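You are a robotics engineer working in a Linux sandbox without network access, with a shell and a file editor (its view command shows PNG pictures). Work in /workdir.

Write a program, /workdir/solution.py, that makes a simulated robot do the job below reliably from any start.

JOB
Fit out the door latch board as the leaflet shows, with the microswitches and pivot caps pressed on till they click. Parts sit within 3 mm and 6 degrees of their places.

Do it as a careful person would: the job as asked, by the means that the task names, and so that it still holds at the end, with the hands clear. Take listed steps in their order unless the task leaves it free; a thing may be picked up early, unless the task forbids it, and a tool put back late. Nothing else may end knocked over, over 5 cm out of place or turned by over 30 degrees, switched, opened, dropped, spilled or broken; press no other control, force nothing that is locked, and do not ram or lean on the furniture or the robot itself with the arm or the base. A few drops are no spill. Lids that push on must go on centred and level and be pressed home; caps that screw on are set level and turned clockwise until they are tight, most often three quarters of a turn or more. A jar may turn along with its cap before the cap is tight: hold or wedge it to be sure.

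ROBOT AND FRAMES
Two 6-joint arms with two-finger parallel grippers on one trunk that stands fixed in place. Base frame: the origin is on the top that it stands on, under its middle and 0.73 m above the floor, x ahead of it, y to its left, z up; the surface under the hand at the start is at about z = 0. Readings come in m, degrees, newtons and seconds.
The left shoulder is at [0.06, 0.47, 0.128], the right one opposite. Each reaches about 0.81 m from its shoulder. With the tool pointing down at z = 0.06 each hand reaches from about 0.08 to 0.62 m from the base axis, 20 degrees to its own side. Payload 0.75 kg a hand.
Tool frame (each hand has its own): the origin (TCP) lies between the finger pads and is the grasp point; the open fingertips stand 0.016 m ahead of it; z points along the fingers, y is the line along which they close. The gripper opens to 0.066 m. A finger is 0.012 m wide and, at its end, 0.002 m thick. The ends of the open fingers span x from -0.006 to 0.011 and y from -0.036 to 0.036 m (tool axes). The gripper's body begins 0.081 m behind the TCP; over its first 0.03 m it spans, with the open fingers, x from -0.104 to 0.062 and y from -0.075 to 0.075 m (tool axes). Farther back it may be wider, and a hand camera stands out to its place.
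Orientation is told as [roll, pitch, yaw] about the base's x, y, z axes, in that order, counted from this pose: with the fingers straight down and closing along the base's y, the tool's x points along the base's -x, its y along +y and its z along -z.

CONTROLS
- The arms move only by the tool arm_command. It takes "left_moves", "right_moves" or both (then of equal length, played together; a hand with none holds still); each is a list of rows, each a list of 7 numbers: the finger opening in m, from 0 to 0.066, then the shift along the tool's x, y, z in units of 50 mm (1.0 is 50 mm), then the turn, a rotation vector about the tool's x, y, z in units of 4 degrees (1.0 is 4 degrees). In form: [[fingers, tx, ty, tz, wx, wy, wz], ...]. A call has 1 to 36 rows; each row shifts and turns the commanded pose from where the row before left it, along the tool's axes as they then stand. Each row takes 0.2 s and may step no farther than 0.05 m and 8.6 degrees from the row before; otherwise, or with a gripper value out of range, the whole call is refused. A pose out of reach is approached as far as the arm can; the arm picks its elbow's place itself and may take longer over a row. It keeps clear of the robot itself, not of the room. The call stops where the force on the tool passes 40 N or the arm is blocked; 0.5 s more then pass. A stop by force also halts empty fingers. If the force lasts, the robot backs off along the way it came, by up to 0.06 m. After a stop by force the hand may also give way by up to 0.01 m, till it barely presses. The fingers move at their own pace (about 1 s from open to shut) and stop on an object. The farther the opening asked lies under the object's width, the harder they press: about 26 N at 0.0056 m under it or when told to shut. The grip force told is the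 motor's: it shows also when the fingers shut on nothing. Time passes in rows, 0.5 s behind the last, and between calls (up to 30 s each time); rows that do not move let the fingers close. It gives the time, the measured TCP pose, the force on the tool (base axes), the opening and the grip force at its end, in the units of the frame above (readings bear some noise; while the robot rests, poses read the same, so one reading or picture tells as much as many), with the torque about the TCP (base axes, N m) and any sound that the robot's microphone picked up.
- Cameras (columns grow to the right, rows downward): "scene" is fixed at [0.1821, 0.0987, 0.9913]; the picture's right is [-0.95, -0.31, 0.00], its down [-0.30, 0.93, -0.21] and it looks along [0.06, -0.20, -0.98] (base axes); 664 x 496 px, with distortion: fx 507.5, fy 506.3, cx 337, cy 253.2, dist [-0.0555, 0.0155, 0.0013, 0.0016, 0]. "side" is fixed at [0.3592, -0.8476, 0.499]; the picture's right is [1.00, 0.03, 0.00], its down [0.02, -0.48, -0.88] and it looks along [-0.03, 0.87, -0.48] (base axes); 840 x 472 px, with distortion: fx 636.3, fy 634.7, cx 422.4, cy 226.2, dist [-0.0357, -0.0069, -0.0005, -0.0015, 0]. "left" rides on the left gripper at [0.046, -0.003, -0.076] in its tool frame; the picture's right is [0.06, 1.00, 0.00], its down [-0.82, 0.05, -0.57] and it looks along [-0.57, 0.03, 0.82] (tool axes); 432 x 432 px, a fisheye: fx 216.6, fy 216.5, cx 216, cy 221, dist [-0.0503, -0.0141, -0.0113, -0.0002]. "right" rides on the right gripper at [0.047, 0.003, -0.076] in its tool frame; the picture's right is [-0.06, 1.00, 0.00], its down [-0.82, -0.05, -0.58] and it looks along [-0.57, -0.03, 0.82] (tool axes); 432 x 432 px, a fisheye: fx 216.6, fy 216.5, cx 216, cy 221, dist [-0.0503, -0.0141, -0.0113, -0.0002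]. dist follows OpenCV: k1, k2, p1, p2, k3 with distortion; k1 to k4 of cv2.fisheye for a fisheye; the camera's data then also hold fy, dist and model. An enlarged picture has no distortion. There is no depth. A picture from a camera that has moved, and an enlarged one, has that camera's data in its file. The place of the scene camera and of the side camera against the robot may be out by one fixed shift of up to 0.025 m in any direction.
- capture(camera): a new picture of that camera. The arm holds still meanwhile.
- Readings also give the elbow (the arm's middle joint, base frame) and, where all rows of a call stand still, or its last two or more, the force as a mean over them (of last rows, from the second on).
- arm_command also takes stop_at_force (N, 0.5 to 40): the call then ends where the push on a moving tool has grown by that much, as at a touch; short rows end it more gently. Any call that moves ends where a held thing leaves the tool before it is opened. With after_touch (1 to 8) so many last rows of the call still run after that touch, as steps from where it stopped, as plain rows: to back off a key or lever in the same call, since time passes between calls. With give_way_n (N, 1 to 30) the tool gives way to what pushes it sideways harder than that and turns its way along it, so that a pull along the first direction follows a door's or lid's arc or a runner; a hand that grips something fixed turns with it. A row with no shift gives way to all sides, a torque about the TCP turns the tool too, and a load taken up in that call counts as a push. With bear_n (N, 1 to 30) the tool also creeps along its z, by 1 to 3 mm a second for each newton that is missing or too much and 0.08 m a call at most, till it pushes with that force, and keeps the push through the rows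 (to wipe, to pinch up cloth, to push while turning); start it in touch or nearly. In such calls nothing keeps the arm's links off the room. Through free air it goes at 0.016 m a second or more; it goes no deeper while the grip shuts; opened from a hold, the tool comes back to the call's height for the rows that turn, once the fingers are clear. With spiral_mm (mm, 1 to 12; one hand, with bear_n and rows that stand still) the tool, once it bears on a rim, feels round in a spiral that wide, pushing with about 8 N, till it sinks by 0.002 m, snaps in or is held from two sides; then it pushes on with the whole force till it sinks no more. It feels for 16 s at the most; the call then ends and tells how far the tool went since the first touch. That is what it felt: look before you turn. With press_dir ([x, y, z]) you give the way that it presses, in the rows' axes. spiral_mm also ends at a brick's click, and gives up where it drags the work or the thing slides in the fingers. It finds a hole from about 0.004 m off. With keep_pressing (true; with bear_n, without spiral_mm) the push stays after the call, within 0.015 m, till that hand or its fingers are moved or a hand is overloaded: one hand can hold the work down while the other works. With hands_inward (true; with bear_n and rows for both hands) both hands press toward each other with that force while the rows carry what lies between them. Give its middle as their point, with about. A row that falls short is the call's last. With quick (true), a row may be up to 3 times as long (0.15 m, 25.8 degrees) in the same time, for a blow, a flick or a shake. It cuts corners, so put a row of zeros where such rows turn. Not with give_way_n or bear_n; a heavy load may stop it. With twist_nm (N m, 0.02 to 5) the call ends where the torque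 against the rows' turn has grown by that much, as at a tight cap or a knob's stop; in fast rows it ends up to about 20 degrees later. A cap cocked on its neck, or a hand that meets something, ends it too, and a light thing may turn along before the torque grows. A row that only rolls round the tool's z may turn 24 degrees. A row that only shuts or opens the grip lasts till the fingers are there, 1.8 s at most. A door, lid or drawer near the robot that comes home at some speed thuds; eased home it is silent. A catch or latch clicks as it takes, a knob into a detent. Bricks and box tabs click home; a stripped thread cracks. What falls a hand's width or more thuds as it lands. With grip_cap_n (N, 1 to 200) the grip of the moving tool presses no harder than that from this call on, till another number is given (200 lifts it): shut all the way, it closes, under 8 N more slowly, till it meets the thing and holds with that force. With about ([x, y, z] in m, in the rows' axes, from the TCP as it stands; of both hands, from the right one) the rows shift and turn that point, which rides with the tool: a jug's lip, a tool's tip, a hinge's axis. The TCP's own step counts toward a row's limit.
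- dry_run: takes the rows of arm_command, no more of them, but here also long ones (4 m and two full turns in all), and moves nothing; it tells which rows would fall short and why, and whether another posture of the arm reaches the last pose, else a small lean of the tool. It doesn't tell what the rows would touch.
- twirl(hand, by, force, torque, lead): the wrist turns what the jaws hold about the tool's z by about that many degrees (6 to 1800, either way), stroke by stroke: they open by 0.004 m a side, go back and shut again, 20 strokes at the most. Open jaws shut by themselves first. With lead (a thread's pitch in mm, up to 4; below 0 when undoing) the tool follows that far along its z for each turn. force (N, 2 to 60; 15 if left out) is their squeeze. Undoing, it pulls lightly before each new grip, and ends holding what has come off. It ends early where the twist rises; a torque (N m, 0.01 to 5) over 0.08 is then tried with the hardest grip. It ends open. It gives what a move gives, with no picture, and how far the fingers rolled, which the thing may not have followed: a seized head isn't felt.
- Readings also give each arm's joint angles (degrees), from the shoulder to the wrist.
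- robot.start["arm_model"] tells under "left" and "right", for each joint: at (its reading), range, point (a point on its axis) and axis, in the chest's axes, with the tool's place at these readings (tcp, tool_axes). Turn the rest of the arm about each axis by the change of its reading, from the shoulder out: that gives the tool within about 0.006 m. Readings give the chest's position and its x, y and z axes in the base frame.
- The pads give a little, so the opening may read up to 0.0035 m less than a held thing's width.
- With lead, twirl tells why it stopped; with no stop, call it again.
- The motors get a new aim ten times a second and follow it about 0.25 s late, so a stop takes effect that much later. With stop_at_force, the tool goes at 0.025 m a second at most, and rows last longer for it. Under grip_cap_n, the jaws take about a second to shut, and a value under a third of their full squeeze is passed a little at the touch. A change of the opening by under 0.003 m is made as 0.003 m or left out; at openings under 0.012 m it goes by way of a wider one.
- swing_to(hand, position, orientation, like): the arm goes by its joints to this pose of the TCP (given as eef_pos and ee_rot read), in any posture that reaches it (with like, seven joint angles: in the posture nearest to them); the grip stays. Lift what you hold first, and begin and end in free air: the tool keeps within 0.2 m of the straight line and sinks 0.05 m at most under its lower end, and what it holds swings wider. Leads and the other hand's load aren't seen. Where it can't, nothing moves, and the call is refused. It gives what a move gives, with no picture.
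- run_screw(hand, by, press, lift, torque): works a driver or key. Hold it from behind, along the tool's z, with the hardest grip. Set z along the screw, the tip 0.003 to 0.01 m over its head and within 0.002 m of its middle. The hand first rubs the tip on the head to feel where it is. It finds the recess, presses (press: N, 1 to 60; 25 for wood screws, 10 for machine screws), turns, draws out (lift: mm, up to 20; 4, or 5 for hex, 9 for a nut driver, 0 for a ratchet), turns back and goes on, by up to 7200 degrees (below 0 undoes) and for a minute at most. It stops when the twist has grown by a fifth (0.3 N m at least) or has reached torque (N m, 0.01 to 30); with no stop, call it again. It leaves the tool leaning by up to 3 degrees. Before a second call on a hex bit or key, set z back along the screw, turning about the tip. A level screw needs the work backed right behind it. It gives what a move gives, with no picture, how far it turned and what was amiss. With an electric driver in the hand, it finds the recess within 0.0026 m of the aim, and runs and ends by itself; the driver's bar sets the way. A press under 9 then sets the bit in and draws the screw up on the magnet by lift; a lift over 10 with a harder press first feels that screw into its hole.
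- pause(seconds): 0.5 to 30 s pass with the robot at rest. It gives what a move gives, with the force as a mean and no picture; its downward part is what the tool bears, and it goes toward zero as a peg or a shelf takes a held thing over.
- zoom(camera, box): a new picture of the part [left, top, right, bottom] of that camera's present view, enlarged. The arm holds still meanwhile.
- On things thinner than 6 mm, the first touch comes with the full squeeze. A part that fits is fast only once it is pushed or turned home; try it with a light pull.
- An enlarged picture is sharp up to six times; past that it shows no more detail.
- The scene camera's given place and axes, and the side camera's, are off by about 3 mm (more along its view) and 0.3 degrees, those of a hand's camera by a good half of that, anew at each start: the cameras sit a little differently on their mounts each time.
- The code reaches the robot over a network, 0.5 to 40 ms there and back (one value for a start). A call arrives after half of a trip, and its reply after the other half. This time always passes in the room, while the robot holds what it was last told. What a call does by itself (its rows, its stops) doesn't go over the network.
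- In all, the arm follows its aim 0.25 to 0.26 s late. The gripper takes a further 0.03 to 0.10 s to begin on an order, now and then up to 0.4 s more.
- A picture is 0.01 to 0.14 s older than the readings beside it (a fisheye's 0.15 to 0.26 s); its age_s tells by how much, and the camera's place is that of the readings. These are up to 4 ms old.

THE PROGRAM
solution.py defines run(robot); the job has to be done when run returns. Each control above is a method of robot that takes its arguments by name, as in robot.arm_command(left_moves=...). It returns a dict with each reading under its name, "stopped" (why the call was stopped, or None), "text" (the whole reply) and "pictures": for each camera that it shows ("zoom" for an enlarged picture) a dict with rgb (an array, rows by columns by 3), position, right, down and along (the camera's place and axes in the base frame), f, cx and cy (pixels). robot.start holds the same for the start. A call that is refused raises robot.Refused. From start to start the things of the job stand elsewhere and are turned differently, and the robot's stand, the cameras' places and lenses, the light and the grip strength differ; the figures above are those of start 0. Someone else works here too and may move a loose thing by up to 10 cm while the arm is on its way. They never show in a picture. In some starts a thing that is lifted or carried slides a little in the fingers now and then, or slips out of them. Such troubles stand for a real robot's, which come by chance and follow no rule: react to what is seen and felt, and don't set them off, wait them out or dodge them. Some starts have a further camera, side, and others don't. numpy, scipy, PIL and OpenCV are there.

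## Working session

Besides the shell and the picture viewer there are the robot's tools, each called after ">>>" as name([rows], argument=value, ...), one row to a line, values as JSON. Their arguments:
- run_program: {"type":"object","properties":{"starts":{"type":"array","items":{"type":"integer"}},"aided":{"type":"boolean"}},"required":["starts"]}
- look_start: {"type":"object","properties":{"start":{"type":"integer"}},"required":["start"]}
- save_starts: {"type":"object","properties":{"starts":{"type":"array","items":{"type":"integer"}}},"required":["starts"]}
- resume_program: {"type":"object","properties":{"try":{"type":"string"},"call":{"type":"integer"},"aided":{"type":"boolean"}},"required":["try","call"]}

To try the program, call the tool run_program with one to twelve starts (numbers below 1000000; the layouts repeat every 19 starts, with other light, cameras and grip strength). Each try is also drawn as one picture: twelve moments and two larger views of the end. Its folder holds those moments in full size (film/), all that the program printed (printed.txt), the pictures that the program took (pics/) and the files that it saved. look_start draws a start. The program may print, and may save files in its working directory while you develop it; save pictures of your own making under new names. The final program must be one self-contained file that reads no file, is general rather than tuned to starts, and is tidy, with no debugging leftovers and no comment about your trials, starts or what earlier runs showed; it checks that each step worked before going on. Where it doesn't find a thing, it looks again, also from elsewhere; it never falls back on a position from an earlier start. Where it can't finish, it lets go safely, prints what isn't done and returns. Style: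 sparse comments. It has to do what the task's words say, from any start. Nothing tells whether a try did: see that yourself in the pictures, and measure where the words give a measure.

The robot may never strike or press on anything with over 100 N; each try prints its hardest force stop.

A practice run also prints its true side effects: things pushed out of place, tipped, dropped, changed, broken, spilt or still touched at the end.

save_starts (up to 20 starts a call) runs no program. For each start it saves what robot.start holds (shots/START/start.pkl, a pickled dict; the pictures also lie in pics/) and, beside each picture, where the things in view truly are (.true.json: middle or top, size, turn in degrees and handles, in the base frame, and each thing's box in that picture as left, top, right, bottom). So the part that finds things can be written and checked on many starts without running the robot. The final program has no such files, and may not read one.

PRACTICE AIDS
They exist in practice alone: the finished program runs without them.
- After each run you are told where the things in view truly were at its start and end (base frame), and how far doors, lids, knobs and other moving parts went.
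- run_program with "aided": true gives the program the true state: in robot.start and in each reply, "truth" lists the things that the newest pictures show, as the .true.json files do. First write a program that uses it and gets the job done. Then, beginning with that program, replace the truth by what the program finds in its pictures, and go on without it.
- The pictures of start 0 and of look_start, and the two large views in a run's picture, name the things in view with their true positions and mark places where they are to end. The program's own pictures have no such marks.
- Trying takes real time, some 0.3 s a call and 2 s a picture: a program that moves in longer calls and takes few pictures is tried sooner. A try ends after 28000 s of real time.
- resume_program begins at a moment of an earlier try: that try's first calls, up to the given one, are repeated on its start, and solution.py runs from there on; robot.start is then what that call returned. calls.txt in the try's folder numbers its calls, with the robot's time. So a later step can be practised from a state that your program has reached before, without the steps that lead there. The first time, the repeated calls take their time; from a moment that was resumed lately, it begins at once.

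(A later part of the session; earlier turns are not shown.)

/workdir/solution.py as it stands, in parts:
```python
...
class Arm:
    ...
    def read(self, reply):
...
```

>>> run_program(starts=[7001,7002,7003,7004,7005,7006,7007,7008,7009,7010,7011,7012])

```text
start 7001: the program ran to its end; ended at 692 s after 625 calls; force stops 0; side effects: none; picture: runs/043_start7001/film.png
truly, at the start (base frame, m): orange latch lever middle [0.395, -0.188, 0.007], turned 95.0 degrees; yellow latch lever middle [0.194, 0.147, 0.007], turned -157.0 degrees; grey microswitch middle [0.451, -0.02, 0.006], turned 89.0 degrees; red microswitch middle [0.486, -0.165, 0.006], turned 66.0 degrees; blue microswitch middle [0.386, 0.291, 0.006], turned 158.0 degrees; pivot cap middle [0.285, 0.094, 0.006], turned 46.0 degrees; pivot cap middle [0.309, -0.136, 0.006], turned 120.0 degrees; fan wheel middle [0.374, 0.431, 0.024], turned -90.0 degrees; leaflet middle [0.644, 0.098, 0.133], turned -92.0 degrees; terminal cover middle [0.259, 0.44, 0.007], turned -90.0 degrees; diode carton middle [0.639, -0.29, 0.025], turned -99.0 degrees; orange thrust collar middle [0.259, 0.495, 0.004], turned -90.0 degrees; thumb nut middle [0.389, 0.53, 0.01], turned -90.0 degrees; blue spacer middle [0.259, 0.54, 0.01], turned -90.0 degrees; fuse carton middle [0.639, 0.39, 0.018], turned -84.0 degrees
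truly, at the end (base frame, m): orange latch lever middle [0.351, 0.134, 0.023], turned -90.0 degrees; yellow latch lever middle [0.351, 0.011, 0.023], turned -88.0 degrees; grey microswitch middle [0.378, 0.143, 0.025], turned -90.0 degrees; red microswitch middle [0.36, 0.057, 0.025], turned -90.0 degrees; blue microswitch middle [0.379, -0.019, 0.025], turned -90.0 degrees; pivot cap middle [0.345, 0.11, 0.037], turned -44.0 degrees; pivot cap middle [0.345, 0.018, 0.037], turned 18.0 degrees; terminal cover middle [0.259, 0.44, 0.007], turned -90.0 degrees; orange thrust collar middle [0.259, 0.495, 0.004], turned -90.0 degrees; blue spacer middle [0.259, 0.54, 0.01], turned -90.0 degrees; blue spacer middle [0.259, 0.585, 0.01], turned -90.0 degrees; fan wheel middle [0.374, 0.431, 0.024], turned -90.0 degrees; gold bearing strap middle [0.324, 0.56, 0.006], turned -95.0 degrees; thumb nut middle [0.389, 0.53, 0.01], turned -90.0 degrees; thumb nut middle [0.389, 0.585, 0.01], turned -90.0 degrees; fan bracket middle [0.354, 0.71, 0.049], turned -90.0 degrees
The latch board is fitted out.

start 7002: the program ran to its end; ended at 661 s after 586 calls; force stops 0; side effects: none; picture: runs/043_start7002/film.png
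truly, at the start (base frame, m): orange latch lever middle [0.205, -0.209, 0.007], turned -66.0 degrees; yellow latch lever middle [0.234, -0.09, 0.007], turned -129.0 degrees; grey microswitch middle [0.105, 0.087, 0.006], turned -135.0 degrees; red microswitch middle [0.22, 0.054, 0.006], turned 41.0 degrees; blue microswitch middle [0.396, 0.093, 0.006], turned -32.0 degrees; pivot cap middle [0.421, -0.381, 0.006], turned -20.0 degrees; pivot cap middle [0.349, -0.32, 0.006], turned -84.0 degrees; leaflet middle [0.556, -0.066, 0.133], turned -93.0 degrees; fan wheel middle [0.324, 0.281, 0.024], turned -90.0 degrees; diode carton middle [0.589, -0.44, 0.025], turned -99.0 degrees; terminal cover middle [0.209, 0.29, 0.007], turned -90.0 degrees; fuse carton middle [0.589, 0.24, 0.018], turned -84.0 degrees; coupler carton middle [0.579, -0.57, 0.03], turned -87.0 degrees; thumb nut middle [0.339, 0.38, 0.01], turned -90.0 degrees; orange thrust collar middle [0.209, 0.345, 0.004], turned -90.0 degrees; foot carton middle [0.689, -0.43, 0.025], turned -86.0 degrees
truly, at the end (base frame, m): orange latch lever middle [0.302, -0.017, 0.023], turned -90.0 degrees; yellow latch lever middle [0.301, -0.14, 0.023], turned -90.0 degrees; grey microswitch middle [0.329, -0.007, 0.025], turned -90.0 degrees; red microswitch middle [0.31, -0.093, 0.025], turned -90.0 degrees; blue microswitch middle [0.329, -0.169, 0.025], turned -90.0 degrees; pivot cap middle [0.295, -0.04, 0.037], turned -115.0 degrees; pivot cap middle [0.295, -0.132, 0.037], turned -150.0 degrees; blue spacer middle [0.209, 0.435, 0.01], turned -90.0 degrees; blue spacer middle [0.209, 0.39, 0.01], turned -90.0 degrees; gold bearing strap middle [0.274, 0.41, 0.006], turned -95.0 degrees; orange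 thrust collar middle [0.209, 0.345, 0.004], turned -90.0 degrees; thumb nut middle [0.339, 0.435, 0.01], turned -90.0 degrees; thumb nut middle [0.339, 0.38, 0.01], turned -90.0 degrees; fan bracket middle [0.304, 0.56, 0.049], turned -90.0 degrees; terminal cover middle [0.209, 0.29, 0.007], turned -90.0 degrees; fan wheel middle [0.324, 0.281, 0.024], turned -90.0 degrees
grey microswitch: it is not where it was
grey microswitch: it is not where it was
The latch board is fitted out.

start 7003: the program ran to its end; ended at 631 s after 559 calls; force stops 0; side effects: none; picture: runs/043_start7003/film.png
truly, at the start (base frame, m): orange latch lever middle [0.15, -0.157, 0.007], turned 63.0 degrees; yellow latch lever middle [0.432, 0.044, 0.007], turned -26.0 degrees; grey microswitch middle [0.36, 0.223, 0.006], turned 72.0 degrees; red microswitch middle [0.138, 0.156, 0.006], turned 156.0 degrees; blue microswitch middle [0.155, -0.048, 0.006], turned -150.0 degrees; pivot cap middle [0.411, -0.107, 0.006], turned -111.0 degrees; pivot cap middle [0.352, -0.273, 0.006], turned -140.0 degrees; leaflet middle [0.586, 0.057, 0.133], turned -90.0 degrees; diode carton middle [0.589, -0.34, 0.025], turned -99.0 degrees; fan wheel middle [0.324, 0.381, 0.024], turned -90.0 degrees; coupler carton middle [0.579, -0.47, 0.03], turned -87.0 degrees; terminal cover middle [0.209, 0.39, 0.007], turned -90.0 degrees; foot carton middle [0.689, -0.33, 0.025], turned -86.0 degrees; fuse carton middle [0.589, 0.34, 0.018], turned -84.0 degrees; orange thrust collar middle [0.209, 0.445, 0.004], turned -90.0 degrees; grommet carton middle [0.679, -0.45, 0.02], turned -100.0 degrees
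truly, at the end (base frame, m): orange latch lever middle [0.301, 0.083, 0.023], turned -90.0 degrees; yellow latch lever middle [0.302, -0.04, 0.023], turned -90.0 degrees; grey microswitch middle [0.328, 0.093, 0.025], turned -90.0 degrees; red microswitch middle [0.31, 0.007, 0.025], turned -90.0 degrees; blue microswitch middle [0.329, -0.069, 0.025], turned -90.0 degrees; pivot cap middle [0.295, 0.06, 0.037], turned 162.0 degrees; pivot cap middle [0.295, -0.032, 0.037], turned 124.0 degrees; terminal cover middle [0.209, 0.39, 0.007], turned -90.0 degrees; orange thrust collar middle [0.209, 0.445, 0.004], turned -90.0 degrees; blue spacer middle [0.209, 0.49, 0.01], turned -90.0 degrees; fan wheel middle [0.324, 0.381, 0.024], turned -90.0 degrees; blue spacer middle [0.209, 0.535, 0.01], turned -90.0 degrees; gold bearing strap middle [0.274, 0.51, 0.006], turned -95.0 degrees; thumb nut middle [0.339, 0.48, 0.01], turned -90.0 degrees; new mica cover middle [0.339, -0.735, 0.006], turned -86.0 degrees; coupler carton middle [0.579, -0.47, 0.03], turned -87.0 degrees
orange latch lever: it is not where it was
The latch board is fitted out.

start 7004: the program ran to its end; ended at 507 s after 476 calls; force stops 0; side effects: none; picture: runs/043_start7004/film.png
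truly, at the start (base frame, m): orange latch lever middle [0.141, -0.077, 0.007], turned -157.0 degrees; yellow latch lever middle [0.444, 0.066, 0.007], turned 59.0 degrees; grey microswitch middle [0.152, 0.263, 0.006], turned -98.0 degrees; red microswitch middle [0.38, 0.0, 0.006], turned 3.0 degrees; blue microswitch middle [0.42, -0.063, 0.006], turned 36.0 degrees; pivot cap middle [0.206, 0.087, 0.006], turned 99.0 degrees; pivot cap middle [0.47, -0.157, 0.006], turned 165.0 degrees; fan wheel middle [0.324, 0.381, 0.024], turned -90.0 degrees; leaflet middle [0.61, 0.024, 0.133], turned -91.0 degrees; terminal cover middle [0.209, 0.39, 0.007], turned -90.0 degrees; diode carton middle [0.589, -0.34, 0.025], turned -99.0 degrees; fuse carton middle [0.589, 0.34, 0.018], turned -84.0 degrees; orange thrust collar middle [0.209, 0.445, 0.004], turned -90.0 degrees; thumb nut middle [0.339, 0.48, 0.01], turned -90.0 degrees; blue spacer middle [0.209, 0.49, 0.01], turned -90.0 degrees; gold bearing strap middle [0.274, 0.51, 0.006], turned -95.0 degrees
truly, at the end (base frame, m): orange latch lever middle [0.301, 0.084, 0.023], turned -90.0 degrees; yellow latch lever middle [0.302, -0.04, 0.023], turned -91.0 degrees; grey microswitch middle [0.328, 0.093, 0.025], turned -90.0 degrees; red microswitch middle [0.31, 0.006, 0.025], turned -90.0 degrees; blue microswitch middle [0.329, -0.069, 0.025], turned -90.0 degrees; pivot cap middle [0.295, 0.06, 0.037], turned 11.0 degrees; pivot cap middle [0.295, -0.032, 0.037], turned 76.0 degrees; blue spacer middle [0.209, 0.49, 0.01], turned -90.0 degrees; orange thrust collar middle [0.209, 0.445, 0.004], turned -90.0 degrees; terminal cover middle [0.209, 0.39, 0.007], turned -90.0 degrees; blue spacer middle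 [0.209, 0.535, 0.01], turned -90.0 degrees; fan wheel middle [0.324, 0.381, 0.024], turned -90.0 degrees; gold bearing strap middle [0.274, 0.51, 0.006], turned -95.0 degrees; thumb nut middle [0.339, 0.48, 0.01], turned -90.0 degrees; thumb nut middle [0.339, 0.535, 0.01], turned -90.0 degrees; fan bracket middle [0.304, 0.66, 0.049], turned -90.0 degrees
The latch board is fitted out.

start 7005: the program ran to its end; ended at 554 s after 524 calls; force stops 0; side effects: none; picture: runs/043_start7005/film.png
truly, at the start (base frame, m): orange latch lever middle [0.294, -0.226, 0.007], turned -53.0 degrees; yellow latch lever middle [0.198, 0.004, 0.007], turned -118.0 degrees; grey microswitch middle [0.174, 0.245, 0.006], turned 85.0 degrees; red microswitch middle [0.36, -0.337, 0.006], turned -83.0 degrees; blue microswitch middle [0.356, 0.154, 0.006], turned 69.0 degrees; pivot cap middle [0.416, -0.226, 0.006], turned -113.0 degrees; pivot cap middle [0.27, -0.023, 0.006], turned -112.0 degrees; fan wheel middle [0.374, 0.331, 0.024], turned -90.0 degrees; terminal cover middle [0.259, 0.34, 0.007], turned -90.0 degrees; orange thrust collar middle [0.259, 0.395, 0.004], turned -90.0 degrees; thumb nut middle [0.389, 0.43, 0.01], turned -90.0 degrees; blue spacer middle [0.259, 0.44, 0.01], turned -90.0 degrees; gold bearing strap middle [0.324, 0.46, 0.006], turned -95.0 degrees; leaflet middle [0.656, -0.047, 0.133], turned -88.0 degrees; blue spacer middle [0.259, 0.485, 0.01], turned -90.0 degrees; thumb nut middle [0.389, 0.485, 0.01], turned -90.0 degrees
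truly, at the end (base frame, m): orange latch lever middle [0.352, 0.034, 0.023], turned -90.0 degrees; yellow latch lever middle [0.351, -0.089, 0.023], turned -90.0 degrees; grey microswitch middle [0.378, 0.043, 0.025], turned -90.0 degrees; red microswitch middle [0.36, -0.043, 0.025], turned -90.0 degrees; blue microswitch middle [0.379, -0.119, 0.025], turned -90.0 degrees; pivot cap middle [0.345, -0.082, 0.037], turned 163.0 degrees; pivot cap middle [0.345, 0.01, 0.037], turned 161.0 degrees; blue spacer middle [0.259, 0.44, 0.01], turned -90.0 degrees; orange thrust collar middle [0.259, 0.395, 0.004], turned -90.0 degrees; blue spacer middle [0.259, 0.485, 0.01], turned -90.0 degrees; terminal cover middle [0.259, 0.34, 0.007], turned -90.0 degrees; gold bearing strap middle [0.324, 0.46, 0.006], turned -95.0 degrees; fan wheel middle [0.374, 0.331, 0.024], turned -90.0 degrees; thumb nut middle [0.389, 0.43, 0.01], turned -90.0 degrees; thumb nut middle [0.389, 0.485, 0.01], turned -90.0 degrees; fan bracket middle [0.354, 0.61, 0.049], turned -90.0 degrees
orange latch lever: it is not where it was
The latch board is fitted out.

start 7006: the program ran to its end; ended at 623 s after 595 calls; force stops 0; side effects: none; picture: runs/043_start7006/film.png
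truly, at the start (base frame, m): orange latch lever middle [0.294, -0.206, 0.007], turned 117.0 degrees; yellow latch lever middle [0.485, -0.046, 0.007], turned -71.0 degrees; grey microswitch middle [0.237, 0.172, 0.006], turned -102.0 degrees; red microswitch middle [0.448, 0.076, 0.006], turned -47.0 degrees; blue microswitch middle [0.219, 0.0, 0.006], turned -105.0 degrees; pivot cap middle [0.356, -0.219, 0.006], turned -15.0 degrees; pivot cap middle [0.418, -0.178, 0.006], turned 143.0 degrees; fan wheel middle [0.374, 0.381, 0.024], turned -90.0 degrees; leaflet middle [0.651, 0.019, 0.133], turned -85.0 degrees; diode carton middle [0.639, -0.34, 0.025], turned -99.0 degrees; terminal cover middle [0.259, 0.39, 0.007], turned -90.0 degrees; orange thrust collar middle [0.259, 0.445, 0.004], turned -90.0 degrees; coupler carton middle [0.629, -0.47, 0.03], turned -87.0 degrees; thumb nut middle [0.389, 0.48, 0.01], turned -90.0 degrees; fuse carton middle [0.639, 0.34, 0.018], turned -84.0 degrees; foot carton middle [0.739, -0.33, 0.025], turned -86.0 degrees
truly, at the end (base frame, m): orange latch lever middle [0.351, 0.084, 0.023], turned -90.0 degrees; yellow latch lever middle [0.352, -0.04, 0.023], turned -90.0 degrees; grey microswitch middle [0.378, 0.093, 0.025], turned -90.0 degrees; red microswitch middle [0.36, 0.007, 0.025], turned -90.0 degrees; blue microswitch middle [0.379, -0.069, 0.025], turned -90.0 degrees; pivot cap middle [0.345, -0.032, 0.037], turned -105.0 degrees; pivot cap middle [0.345, 0.06, 0.037], turned 56.0 degrees; terminal cover middle [0.259, 0.39, 0.007], turned -90.0 degrees; orange thrust collar middle [0.259, 0.445, 0.004], turned -90.0 degrees; blue spacer middle [0.259, 0.49, 0.01], turned -90.0 degrees; blue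 spacer middle [0.259, 0.535, 0.01], turned -90.0 degrees; fan wheel middle [0.374, 0.381, 0.024], turned -90.0 degrees; gold bearing strap middle [0.324, 0.51, 0.006], turned -95.0 degrees; thumb nut middle [0.389, 0.48, 0.01], turned -90.0 degrees; thumb nut middle [0.389, 0.535, 0.01], turned -90.0 degrees; fan bracket middle [0.354, 0.66, 0.049], turned -90.0 degrees
The latch board is fitted out.

start 7007: the program ran to its end; ended at 614 s after 590 calls; force stops 0; side effects: none; picture: runs/043_start7007/film.png
truly, at the start (base frame, m): orange latch lever middle [0.258, -0.278, 0.007], turned 157.0 degrees; yellow latch lever middle [0.231, -0.039, 0.007], turned -133.0 degrees; grey microswitch middle [0.467, 0.036, 0.006], turned 35.0 degrees; red microswitch middle [0.196, -0.122, 0.006], turned -101.0 degrees; blue microswitch middle [0.438, 0.114, 0.006], turned -114.0 degrees; pivot cap middle [0.293, -0.047, 0.006], turned -10.0 degrees; pivot cap middle [0.329, -0.232, 0.006], turned -93.0 degrees; fan wheel middle [0.374, 0.331, 0.024], turned -90.0 degrees; terminal cover middle [0.259, 0.34, 0.007], turned -90.0 degrees; leaflet middle [0.629, -0.059, 0.133], turned -83.0 degrees; orange thrust collar middle [0.259, 0.395, 0.004], turned -90.0 degrees; diode carton middle [0.639, -0.39, 0.025], turned -99.0 degrees
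truly, at the end (base frame, m): orange latch lever middle [0.351, 0.033, 0.023], turned -90.0 degrees; yellow latch lever middle [0.351, -0.09, 0.023], turned -90.0 degrees; grey microswitch middle [0.378, 0.043, 0.025], turned -90.0 degrees; red microswitch middle [0.36, -0.044, 0.025], turned -90.0 degrees; blue microswitch middle [0.379, -0.119, 0.025], turned -90.0 degrees; pivot cap middle [0.345, -0.082, 0.037], turned -18.0 degrees; pivot cap middle [0.345, 0.01, 0.037], turned 156.0 degrees; blue spacer middle [0.259, 0.44, 0.01], turned -90.0 degrees; blue spacer middle [0.259, 0.485, 0.01], turned -90.0 degrees; orange thrust collar middle [0.259, 0.395, 0.004], turned -90.0 degrees; terminal cover middle [0.259, 0.34, 0.007], turned -90.0 degrees; gold bearing strap middle [0.324, 0.46, 0.006], turned -95.0 degrees; fan wheel middle [0.374, 0.331, 0.024], turned -90.0 degrees; thumb nut middle [0.389, 0.43, 0.01], turned -90.0 degrees; thumb nut middle [0.389, 0.485, 0.01], turned -90.0 degrees; fan bracket middle [0.354, 0.61, 0.049], turned -90.0 degrees
second pivot cap: it is not where it was
The latch board is fitted out.

start 7008: the program ran to its end; ended at 584 s after 540 calls; force stops 0; side effects: none; picture: runs/043_start7008/film.png
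truly, at the start (base frame, m): orange latch lever middle [0.109, -0.326, 0.007], turned 110.0 degrees; yellow latch lever middle [0.262, 0.136, 0.007], turned 89.0 degrees; grey microswitch middle [0.214, -0.026, 0.006], turned 13.0 degrees; red microswitch middle [0.451, -0.404, 0.006], turned 100.0 degrees; blue microswitch middle [0.378, 0.144, 0.006], turned 126.0 degrees; pivot cap middle [0.222, -0.068, 0.006], turned 166.0 degrees; pivot cap middle [0.319, -0.374, 0.006], turned -142.0 degrees; fan wheel middle [0.374, 0.281, 0.024], turned -90.0 degrees; terminal cover middle [0.259, 0.29, 0.007], turned -90.0 degrees; leaflet middle [0.592, -0.126, 0.133], turned -76.0 degrees; diode carton middle [0.639, -0.44, 0.025], turned -99.0 degrees; coupler carton middle [0.629, -0.57, 0.03], turned -87.0 degrees; orange thrust collar middle [0.259, 0.345, 0.004], turned -90.0 degrees; blue spacer middle [0.259, 0.39, 0.01], turned -90.0 degrees; thumb nut middle [0.389, 0.38, 0.01], turned -90.0 degrees
truly, at the end (base frame, m): orange latch lever middle [0.351, -0.017, 0.023], turned -90.0 degrees; yellow latch lever middle [0.351, -0.14, 0.023], turned -90.0 degrees; grey microswitch middle [0.379, -0.007, 0.025], turned -90.0 degrees; red microswitch middle [0.36, -0.093, 0.025], turned -90.0 degrees; blue microswitch middle [0.379, -0.169, 0.025], turned -90.0 degrees; pivot cap middle [0.345, -0.132, 0.037], turned 70.0 degrees; pivot cap middle [0.345, -0.04, 0.037], turned 117.0 degrees; blue spacer middle [0.259, 0.39, 0.01], turned -90.0 degrees; orange thrust collar middle [0.259, 0.345, 0.004], turned -90.0 degrees; gold bearing strap middle [0.324, 0.41, 0.006], turned -95.0 degrees; terminal cover middle [0.259, 0.29, 0.007], turned -90.0 degrees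; thumb nut middle [0.389, 0.38, 0.01], turned -90.0 degrees; fan wheel middle [0.374, 0.281, 0.024], turned -90.0 degrees
The latch board is fitted out.

start 7009: the program ran to its end; ended at 614 s after 567 calls; force stops 0; side effects: none; picture: runs/043_start7009/film.png
truly, at the start (base frame, m): orange latch lever middle [0.296, -0.268, 0.007], turned -66.0 degrees; yellow latch lever middle [0.279, 0.137, 0.007], turned -137.0 degrees; grey microswitch middle [0.258, 0.037, 0.006], turned -10.0 degrees; red microswitch middle [0.47, 0.016, 0.006], turned 30.0 degrees; blue microswitch middle [0.17, 0.118, 0.006], turned 140.0 degrees; pivot cap middle [0.488, -0.226, 0.006], turned -16.0 degrees; pivot cap middle [0.173, -0.058, 0.006], turned -1.0 degrees; fan wheel middle [0.374, 0.331, 0.024], turned -90.0 degrees; terminal cover middle [0.259, 0.34, 0.007], turned -90.0 degrees; leaflet middle [0.656, 0.0, 0.133], turned -87.0 degrees; orange thrust collar middle [0.259, 0.395, 0.004], turned -90.0 degrees; diode carton middle [0.639, -0.39, 0.025], turned -99.0 degrees; thumb nut middle [0.389, 0.43, 0.01], turned -90.0 degrees; blue spacer middle [0.259, 0.44, 0.01], turned -90.0 degrees; fuse carton middle [0.639, 0.29, 0.018], turned -84.0 degrees; gold bearing strap middle [0.324, 0.46, 0.006], turned -95.0 degrees
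truly, at the end (base frame, m): orange latch lever middle [0.351, 0.033, 0.023], turned -90.0 degrees; yellow latch lever middle [0.352, -0.09, 0.023], turned -89.0 degrees; grey microswitch middle [0.378, 0.043, 0.025], turned -90.0 degrees; red microswitch middle [0.36, -0.044, 0.025], turned -90.0 degrees; blue microswitch middle [0.378, -0.119, 0.025], turned -90.0 degrees; pivot cap middle [0.345, 0.01, 0.037], turned -97.0 degrees; pivot cap middle [0.345, -0.082, 0.037], turned -93.0 degrees; blue spacer middle [0.259, 0.44, 0.01], turned -90.0 degrees; blue spacer middle [0.259, 0.485, 0.01], turned -90.0 degrees; orange thrust collar middle [0.259, 0.395, 0.004], turned -90.0 degrees; terminal cover middle [0.259, 0.34, 0.007], turned -90.0 degrees; gold bearing strap middle [0.324, 0.46, 0.006], turned -95.0 degrees; fan wheel middle [0.374, 0.331, 0.024], turned -90.0 degrees; thumb nut middle [0.389, 0.43, 0.01], turned -90.0 degrees; thumb nut middle [0.389, 0.485, 0.01], turned -90.0 degrees; fan bracket middle [0.354, 0.61, 0.049], turned -90.0 degrees
The latch board is fitted out.

start 7010: the program ran to its end; ended at 750 s after 660 calls; force stops 0; side effects: none; picture: runs/043_start7010/film.png
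truly, at the start (base frame, m): orange latch lever middle [0.276, -0.115, 0.007], turned -16.0 degrees; yellow latch lever middle [0.117, 0.218, 0.007], turned 16.0 degrees; grey microswitch middle [0.217, 0.05, 0.006], turned 29.0 degrees; red microswitch middle [0.094, 0.017, 0.006], turned -60.0 degrees; blue microswitch middle [0.425, 0.324, 0.006], turned 132.0 degrees; pivot cap middle [0.502, -0.066, 0.006], turned 52.0 degrees; pivot cap middle [0.304, -0.199, 0.006], turned -54.0 degrees; fan wheel middle [0.374, 0.431, 0.024], turned -90.0 degrees; terminal cover middle [0.259, 0.44, 0.007], turned -90.0 degrees; leaflet middle [0.673, 0.081, 0.133], turned -92.0 degrees; orange thrust collar middle [0.259, 0.495, 0.004], turned -90.0 degrees; thumb nut middle [0.389, 0.53, 0.01], turned -90.0 degrees; fuse carton middle [0.639, 0.39, 0.018], turned -84.0 degrees; blue spacer middle [0.259, 0.54, 0.01], turned -90.0 degrees; gold bearing strap middle [0.324, 0.56, 0.006], turned -95.0 degrees; diode carton middle [0.639, -0.29, 0.025], turned -99.0 degrees
truly, at the end (base frame, m): orange latch lever middle [0.351, 0.133, 0.023], turned -90.0 degrees; yellow latch lever middle [0.352, 0.01, 0.023], turned -90.0 degrees; grey microswitch middle [0.378, 0.143, 0.025], turned -90.0 degrees; red microswitch middle [0.36, 0.057, 0.025], turned -90.0 degrees; blue microswitch middle [0.379, -0.019, 0.025], turned -90.0 degrees; pivot cap middle [0.345, 0.11, 0.037], turned -40.0 degrees; pivot cap middle [0.345, 0.018, 0.037], turned -150.0 degrees; terminal cover middle [0.259, 0.44, 0.007], turned -90.0 degrees; orange thrust collar middle [0.259, 0.495, 0.004], turned -90.0 degrees; gold bearing strap middle [0.324, 0.56, 0.006], turned -95.0 degrees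; fan wheel middle [0.374, 0.431, 0.024], turned -90.0 degrees; thumb nut middle [0.389, 0.53, 0.01], turned -90.0 degrees; thumb nut middle [0.389, 0.585, 0.01], turned -90.0 degrees; new mica cover middle [0.389, -0.685, 0.006], turned -86.0 degrees
grey microswitch: it is not where it was
The latch board is fitted out.

start 7011: the program ran to its end; ended at 594 s after 533 calls; force stops 0; side effects: none; picture: runs/043_start7011/film.png
truly, at the start (base frame, m): orange latch lever middle [0.469, -0.186, 0.007], turned 71.0 degrees; yellow latch lever middle [0.178, -0.028, 0.007], turned 116.0 degrees; grey microswitch middle [0.295, 0.135, 0.006], turned 68.0 degrees; red microswitch middle [0.148, -0.175, 0.006], turned 32.0 degrees; blue microswitch middle [0.442, 0.171, 0.006], turned 56.0 degrees; pivot cap middle [0.488, -0.047, 0.006], turned -14.0 degrees; pivot cap middle [0.193, -0.365, 0.006], turned 98.0 degrees; fan wheel middle [0.374, 0.281, 0.024], turned -90.0 degrees; terminal cover middle [0.259, 0.29, 0.007], turned -90.0 degrees; orange thrust collar middle [0.259, 0.345, 0.004], turned -90.0 degrees; thumb nut middle [0.389, 0.38, 0.01], turned -90.0 degrees; leaflet middle [0.649, -0.091, 0.133], turned -98.0 degrees; blue spacer middle [0.259, 0.39, 0.01], turned -90.0 degrees; gold bearing strap middle [0.324, 0.41, 0.006], turned -95.0 degrees; thumb nut middle [0.389, 0.435, 0.01], turned -90.0 degrees; fuse carton middle [0.639, 0.24, 0.018], turned -84.0 degrees
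truly, at the end (base frame, m): orange latch lever middle [0.35, -0.017, 0.023], turned -86.0 degrees; yellow latch lever middle [0.351, -0.14, 0.023], turned -90.0 degrees; grey microswitch middle [0.379, -0.007, 0.025], turned -90.0 degrees; red microswitch middle [0.36, -0.094, 0.025], turned -90.0 degrees; blue microswitch middle [0.379, -0.169, 0.025], turned -90.0 degrees; pivot cap middle [0.345, -0.04, 0.037], turned -98.0 degrees; pivot cap middle [0.345, -0.132, 0.037], turned 4.0 degrees; blue spacer middle [0.259, 0.435, 0.01], turned -90.0 degrees; blue spacer middle [0.259, 0.39, 0.01], turned -90.0 degrees; orange thrust collar middle [0.259, 0.345, 0.004], turned -90.0 degrees; gold bearing strap middle [0.324, 0.41, 0.006], turned -95.0 degrees; terminal cover middle [0.259, 0.29, 0.007], turned -90.0 degrees; thumb nut middle [0.389, 0.435, 0.01], turned -90.0 degrees; fan bracket middle [0.354, 0.56, 0.049], turned -90.0 degrees; thumb nut middle [0.389, 0.38, 0.01], turned -90.0 degrees; fan wheel middle [0.374, 0.281, 0.024], turned -90.0 degrees
The latch board is fitted out.

start 7012: the program ran to its end; ended at 598 s after 557 calls; force stops 0; side effects: none; picture: runs/043_start7012/film.png
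truly, at the start (base frame, m): orange latch lever middle [0.446, -0.112, 0.007], turned 119.0 degrees; yellow latch lever middle [0.454, 0.213, 0.007], turned -106.0 degrees; grey microswitch middle [0.236, 0.159, 0.006], turned 168.0 degrees; red microswitch middle [0.173, 0.127, 0.006], turned -53.0 degrees; blue microswitch middle [0.262, 0.016, 0.006], turned 145.0 degrees; pivot cap middle [0.38, -0.236, 0.006], turned 130.0 degrees; pivot cap middle [0.384, -0.166, 0.006], turned -96.0 degrees; leaflet middle [0.653, 0.125, 0.133], turned -89.0 degrees; fan wheel middle [0.374, 0.431, 0.024], turned -90.0 degrees; terminal cover middle [0.259, 0.44, 0.007], turned -90.0 degrees; diode carton middle [0.639, -0.29, 0.025], turned -99.0 degrees; orange thrust collar middle [0.259, 0.495, 0.004], turned -90.0 degrees
truly, at the end (base frame, m): orange latch lever middle [0.351, 0.133, 0.023], turned -90.0 degrees; yellow latch lever middle [0.351, 0.011, 0.023], turned -90.0 degrees; grey microswitch middle [0.378, 0.143, 0.025], turned -90.0 degrees; red microswitch middle [0.36, 0.057, 0.025], turned -90.0 degrees; blue microswitch middle [0.379, -0.019, 0.025], turned -90.0 degrees; pivot cap middle [0.345, 0.018, 0.037], turned 41.0 degrees; pivot cap middle [0.345, 0.11, 0.037], turned 171.0 degrees; terminal cover middle [0.259, 0.44, 0.007], turned -90.0 degrees; orange thrust collar middle [0.259, 0.495, 0.004], turned -90.0 degrees; blue spacer middle [0.259, 0.54, 0.01], turned -90.0 degrees; blue spacer middle [0.259, 0.585, 0.01], turned -90.0 degrees; fan wheel middle [0.374, 0.431, 0.024], turned -90.0 degrees; gold bearing strap middle [0.324, 0.56, 0.006], turned -95.0 degrees; thumb nut middle [0.389, 0.53, 0.01], turned -90.0 degrees; thumb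 nut middle [0.389, 0.585, 0.01], turned -90.0 degrees; fan bracket middle [0.354, 0.71, 0.049], turned -90.0 degrees
The latch board is fitted out.
```

```bash
cd /workdir && cmp solution.py dev/good_043.py && echo same && python dev/lint.py solution.py; wc -l solution.py; ls runs | tail -15; grep -n "open(\|np.load\|pickle\|imread\|imwrite\|truth" solution.py
```

```text
same
1737 solution.py
041_start6001
041_start6005
042_start6001
043_start7001
043_start7002
043_start7003
043_start7004
043_start7005
043_start7006
043_start7007
043_start7008
043_start7009
043_start7010
043_start7011
043_start7012
```

View /workdir/runs/043_start7011/film.png

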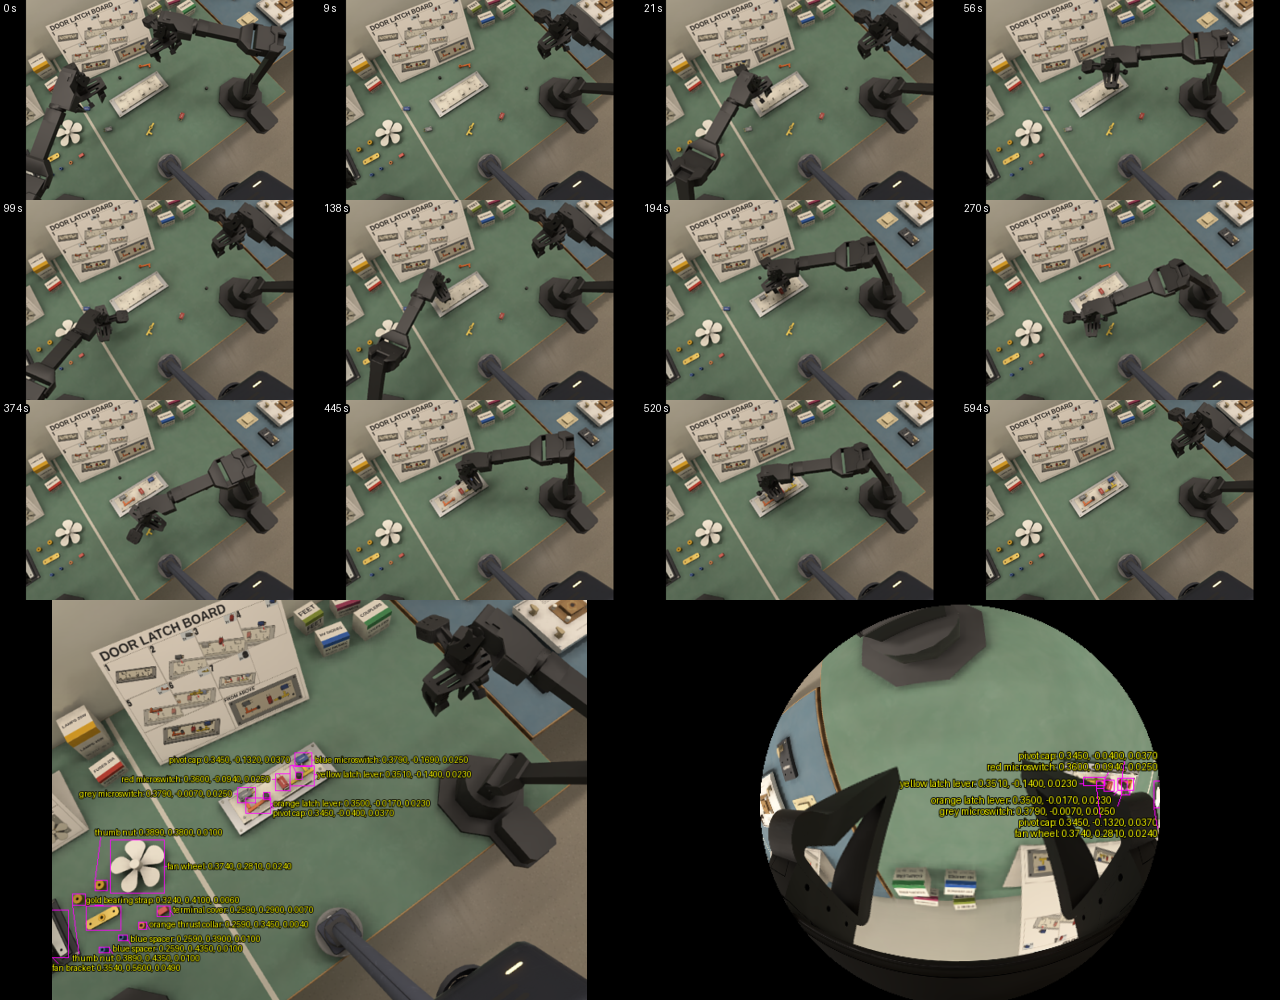

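```bash
cd /workdir && grep -n "#" solution.py | head -40; echo; grep -n -i "start [0-9]\|trial\|earlier run\|debug\|TODO" solution.py; echo; python -c "import ast;ast.parse(open('solution.py').read());print('parses')"; sed -n 1,20p solution.py; for d in runs/043_*; do echo "== $d: $(tail -1 $d/printed.txt)"; done
```

```text
23:# ---------------------------------------------------------------- poses
95:# ---------------------------------------------------------------- shapes
191:# ---------------------------------------------------------------- the board and its parts
244:# The hand's frame lies between the fingertips, z up along the fingers, the camera on its -x side.
278:# ---------------------------------------------------------------- pictures and edge fitting
465:# ---------------------------------------------------------------- the table seen from above
516:# ---------------------------------------------------------------- arms
766:# ---------------------------------------------------------------- parts
959:# ---------------------------------------------------------------- the room, from the scene camera
1102:# ---------------------------------------------------------------- the job
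1125:    # ------------------------------------------------------------ getting about
1174:    # ------------------------------------------------------------ the board, from the hand
1235:    # ------------------------------------------------------------ picking up
1296:                other.fitted = False  # it may come off with this one, so it is checked again
1348:    # ------------------------------------------------------------ fitting
1435:    # ------------------------------------------------------------ planning
1535:    # ------------------------------------------------------------ the steps


parses
"""Fits out the door latch board: three microswitches, two latch levers, two pivot caps.

Lengths are in mm. Poses are 4 x 4 matrices. Parts and board are found by fitting their
edges to pictures; every fine move is judged in the hand camera's own frame.
"""
import collections
import contextlib
import copy
import functools
import itertools

import cv2
import numpy as np
from scipy.spatial import ConvexHull
from scipy.spatial.transform import Rotation

norm = np.linalg.norm
ALONG, ACROSS, UP = np.eye(3)
PIXEL_ORIGIN = -0.5
EDGE_CONTRAST = 8.0
== runs/043_start7001: The latch board is fitted out.
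== runs/043_start7002: The latch board is fitted out.
== runs/043_start7003: The latch board is fitted out.
== runs/043_start7004: The latch board is fitted out.
== runs/043_start7005: The latch board is fitted out.
== runs/043_start7006: The latch board is fitted out.
== runs/043_start7007: The latch board is fitted out.
== runs/043_start7008: The latch board is fitted out.
== runs/043_start7009: The latch board is fitted out.
== runs/043_start7010: The latch board is fitted out.
== runs/043_start7011: The latch board is fitted out.
== runs/043_start7012: The latch board is fitted out.
```

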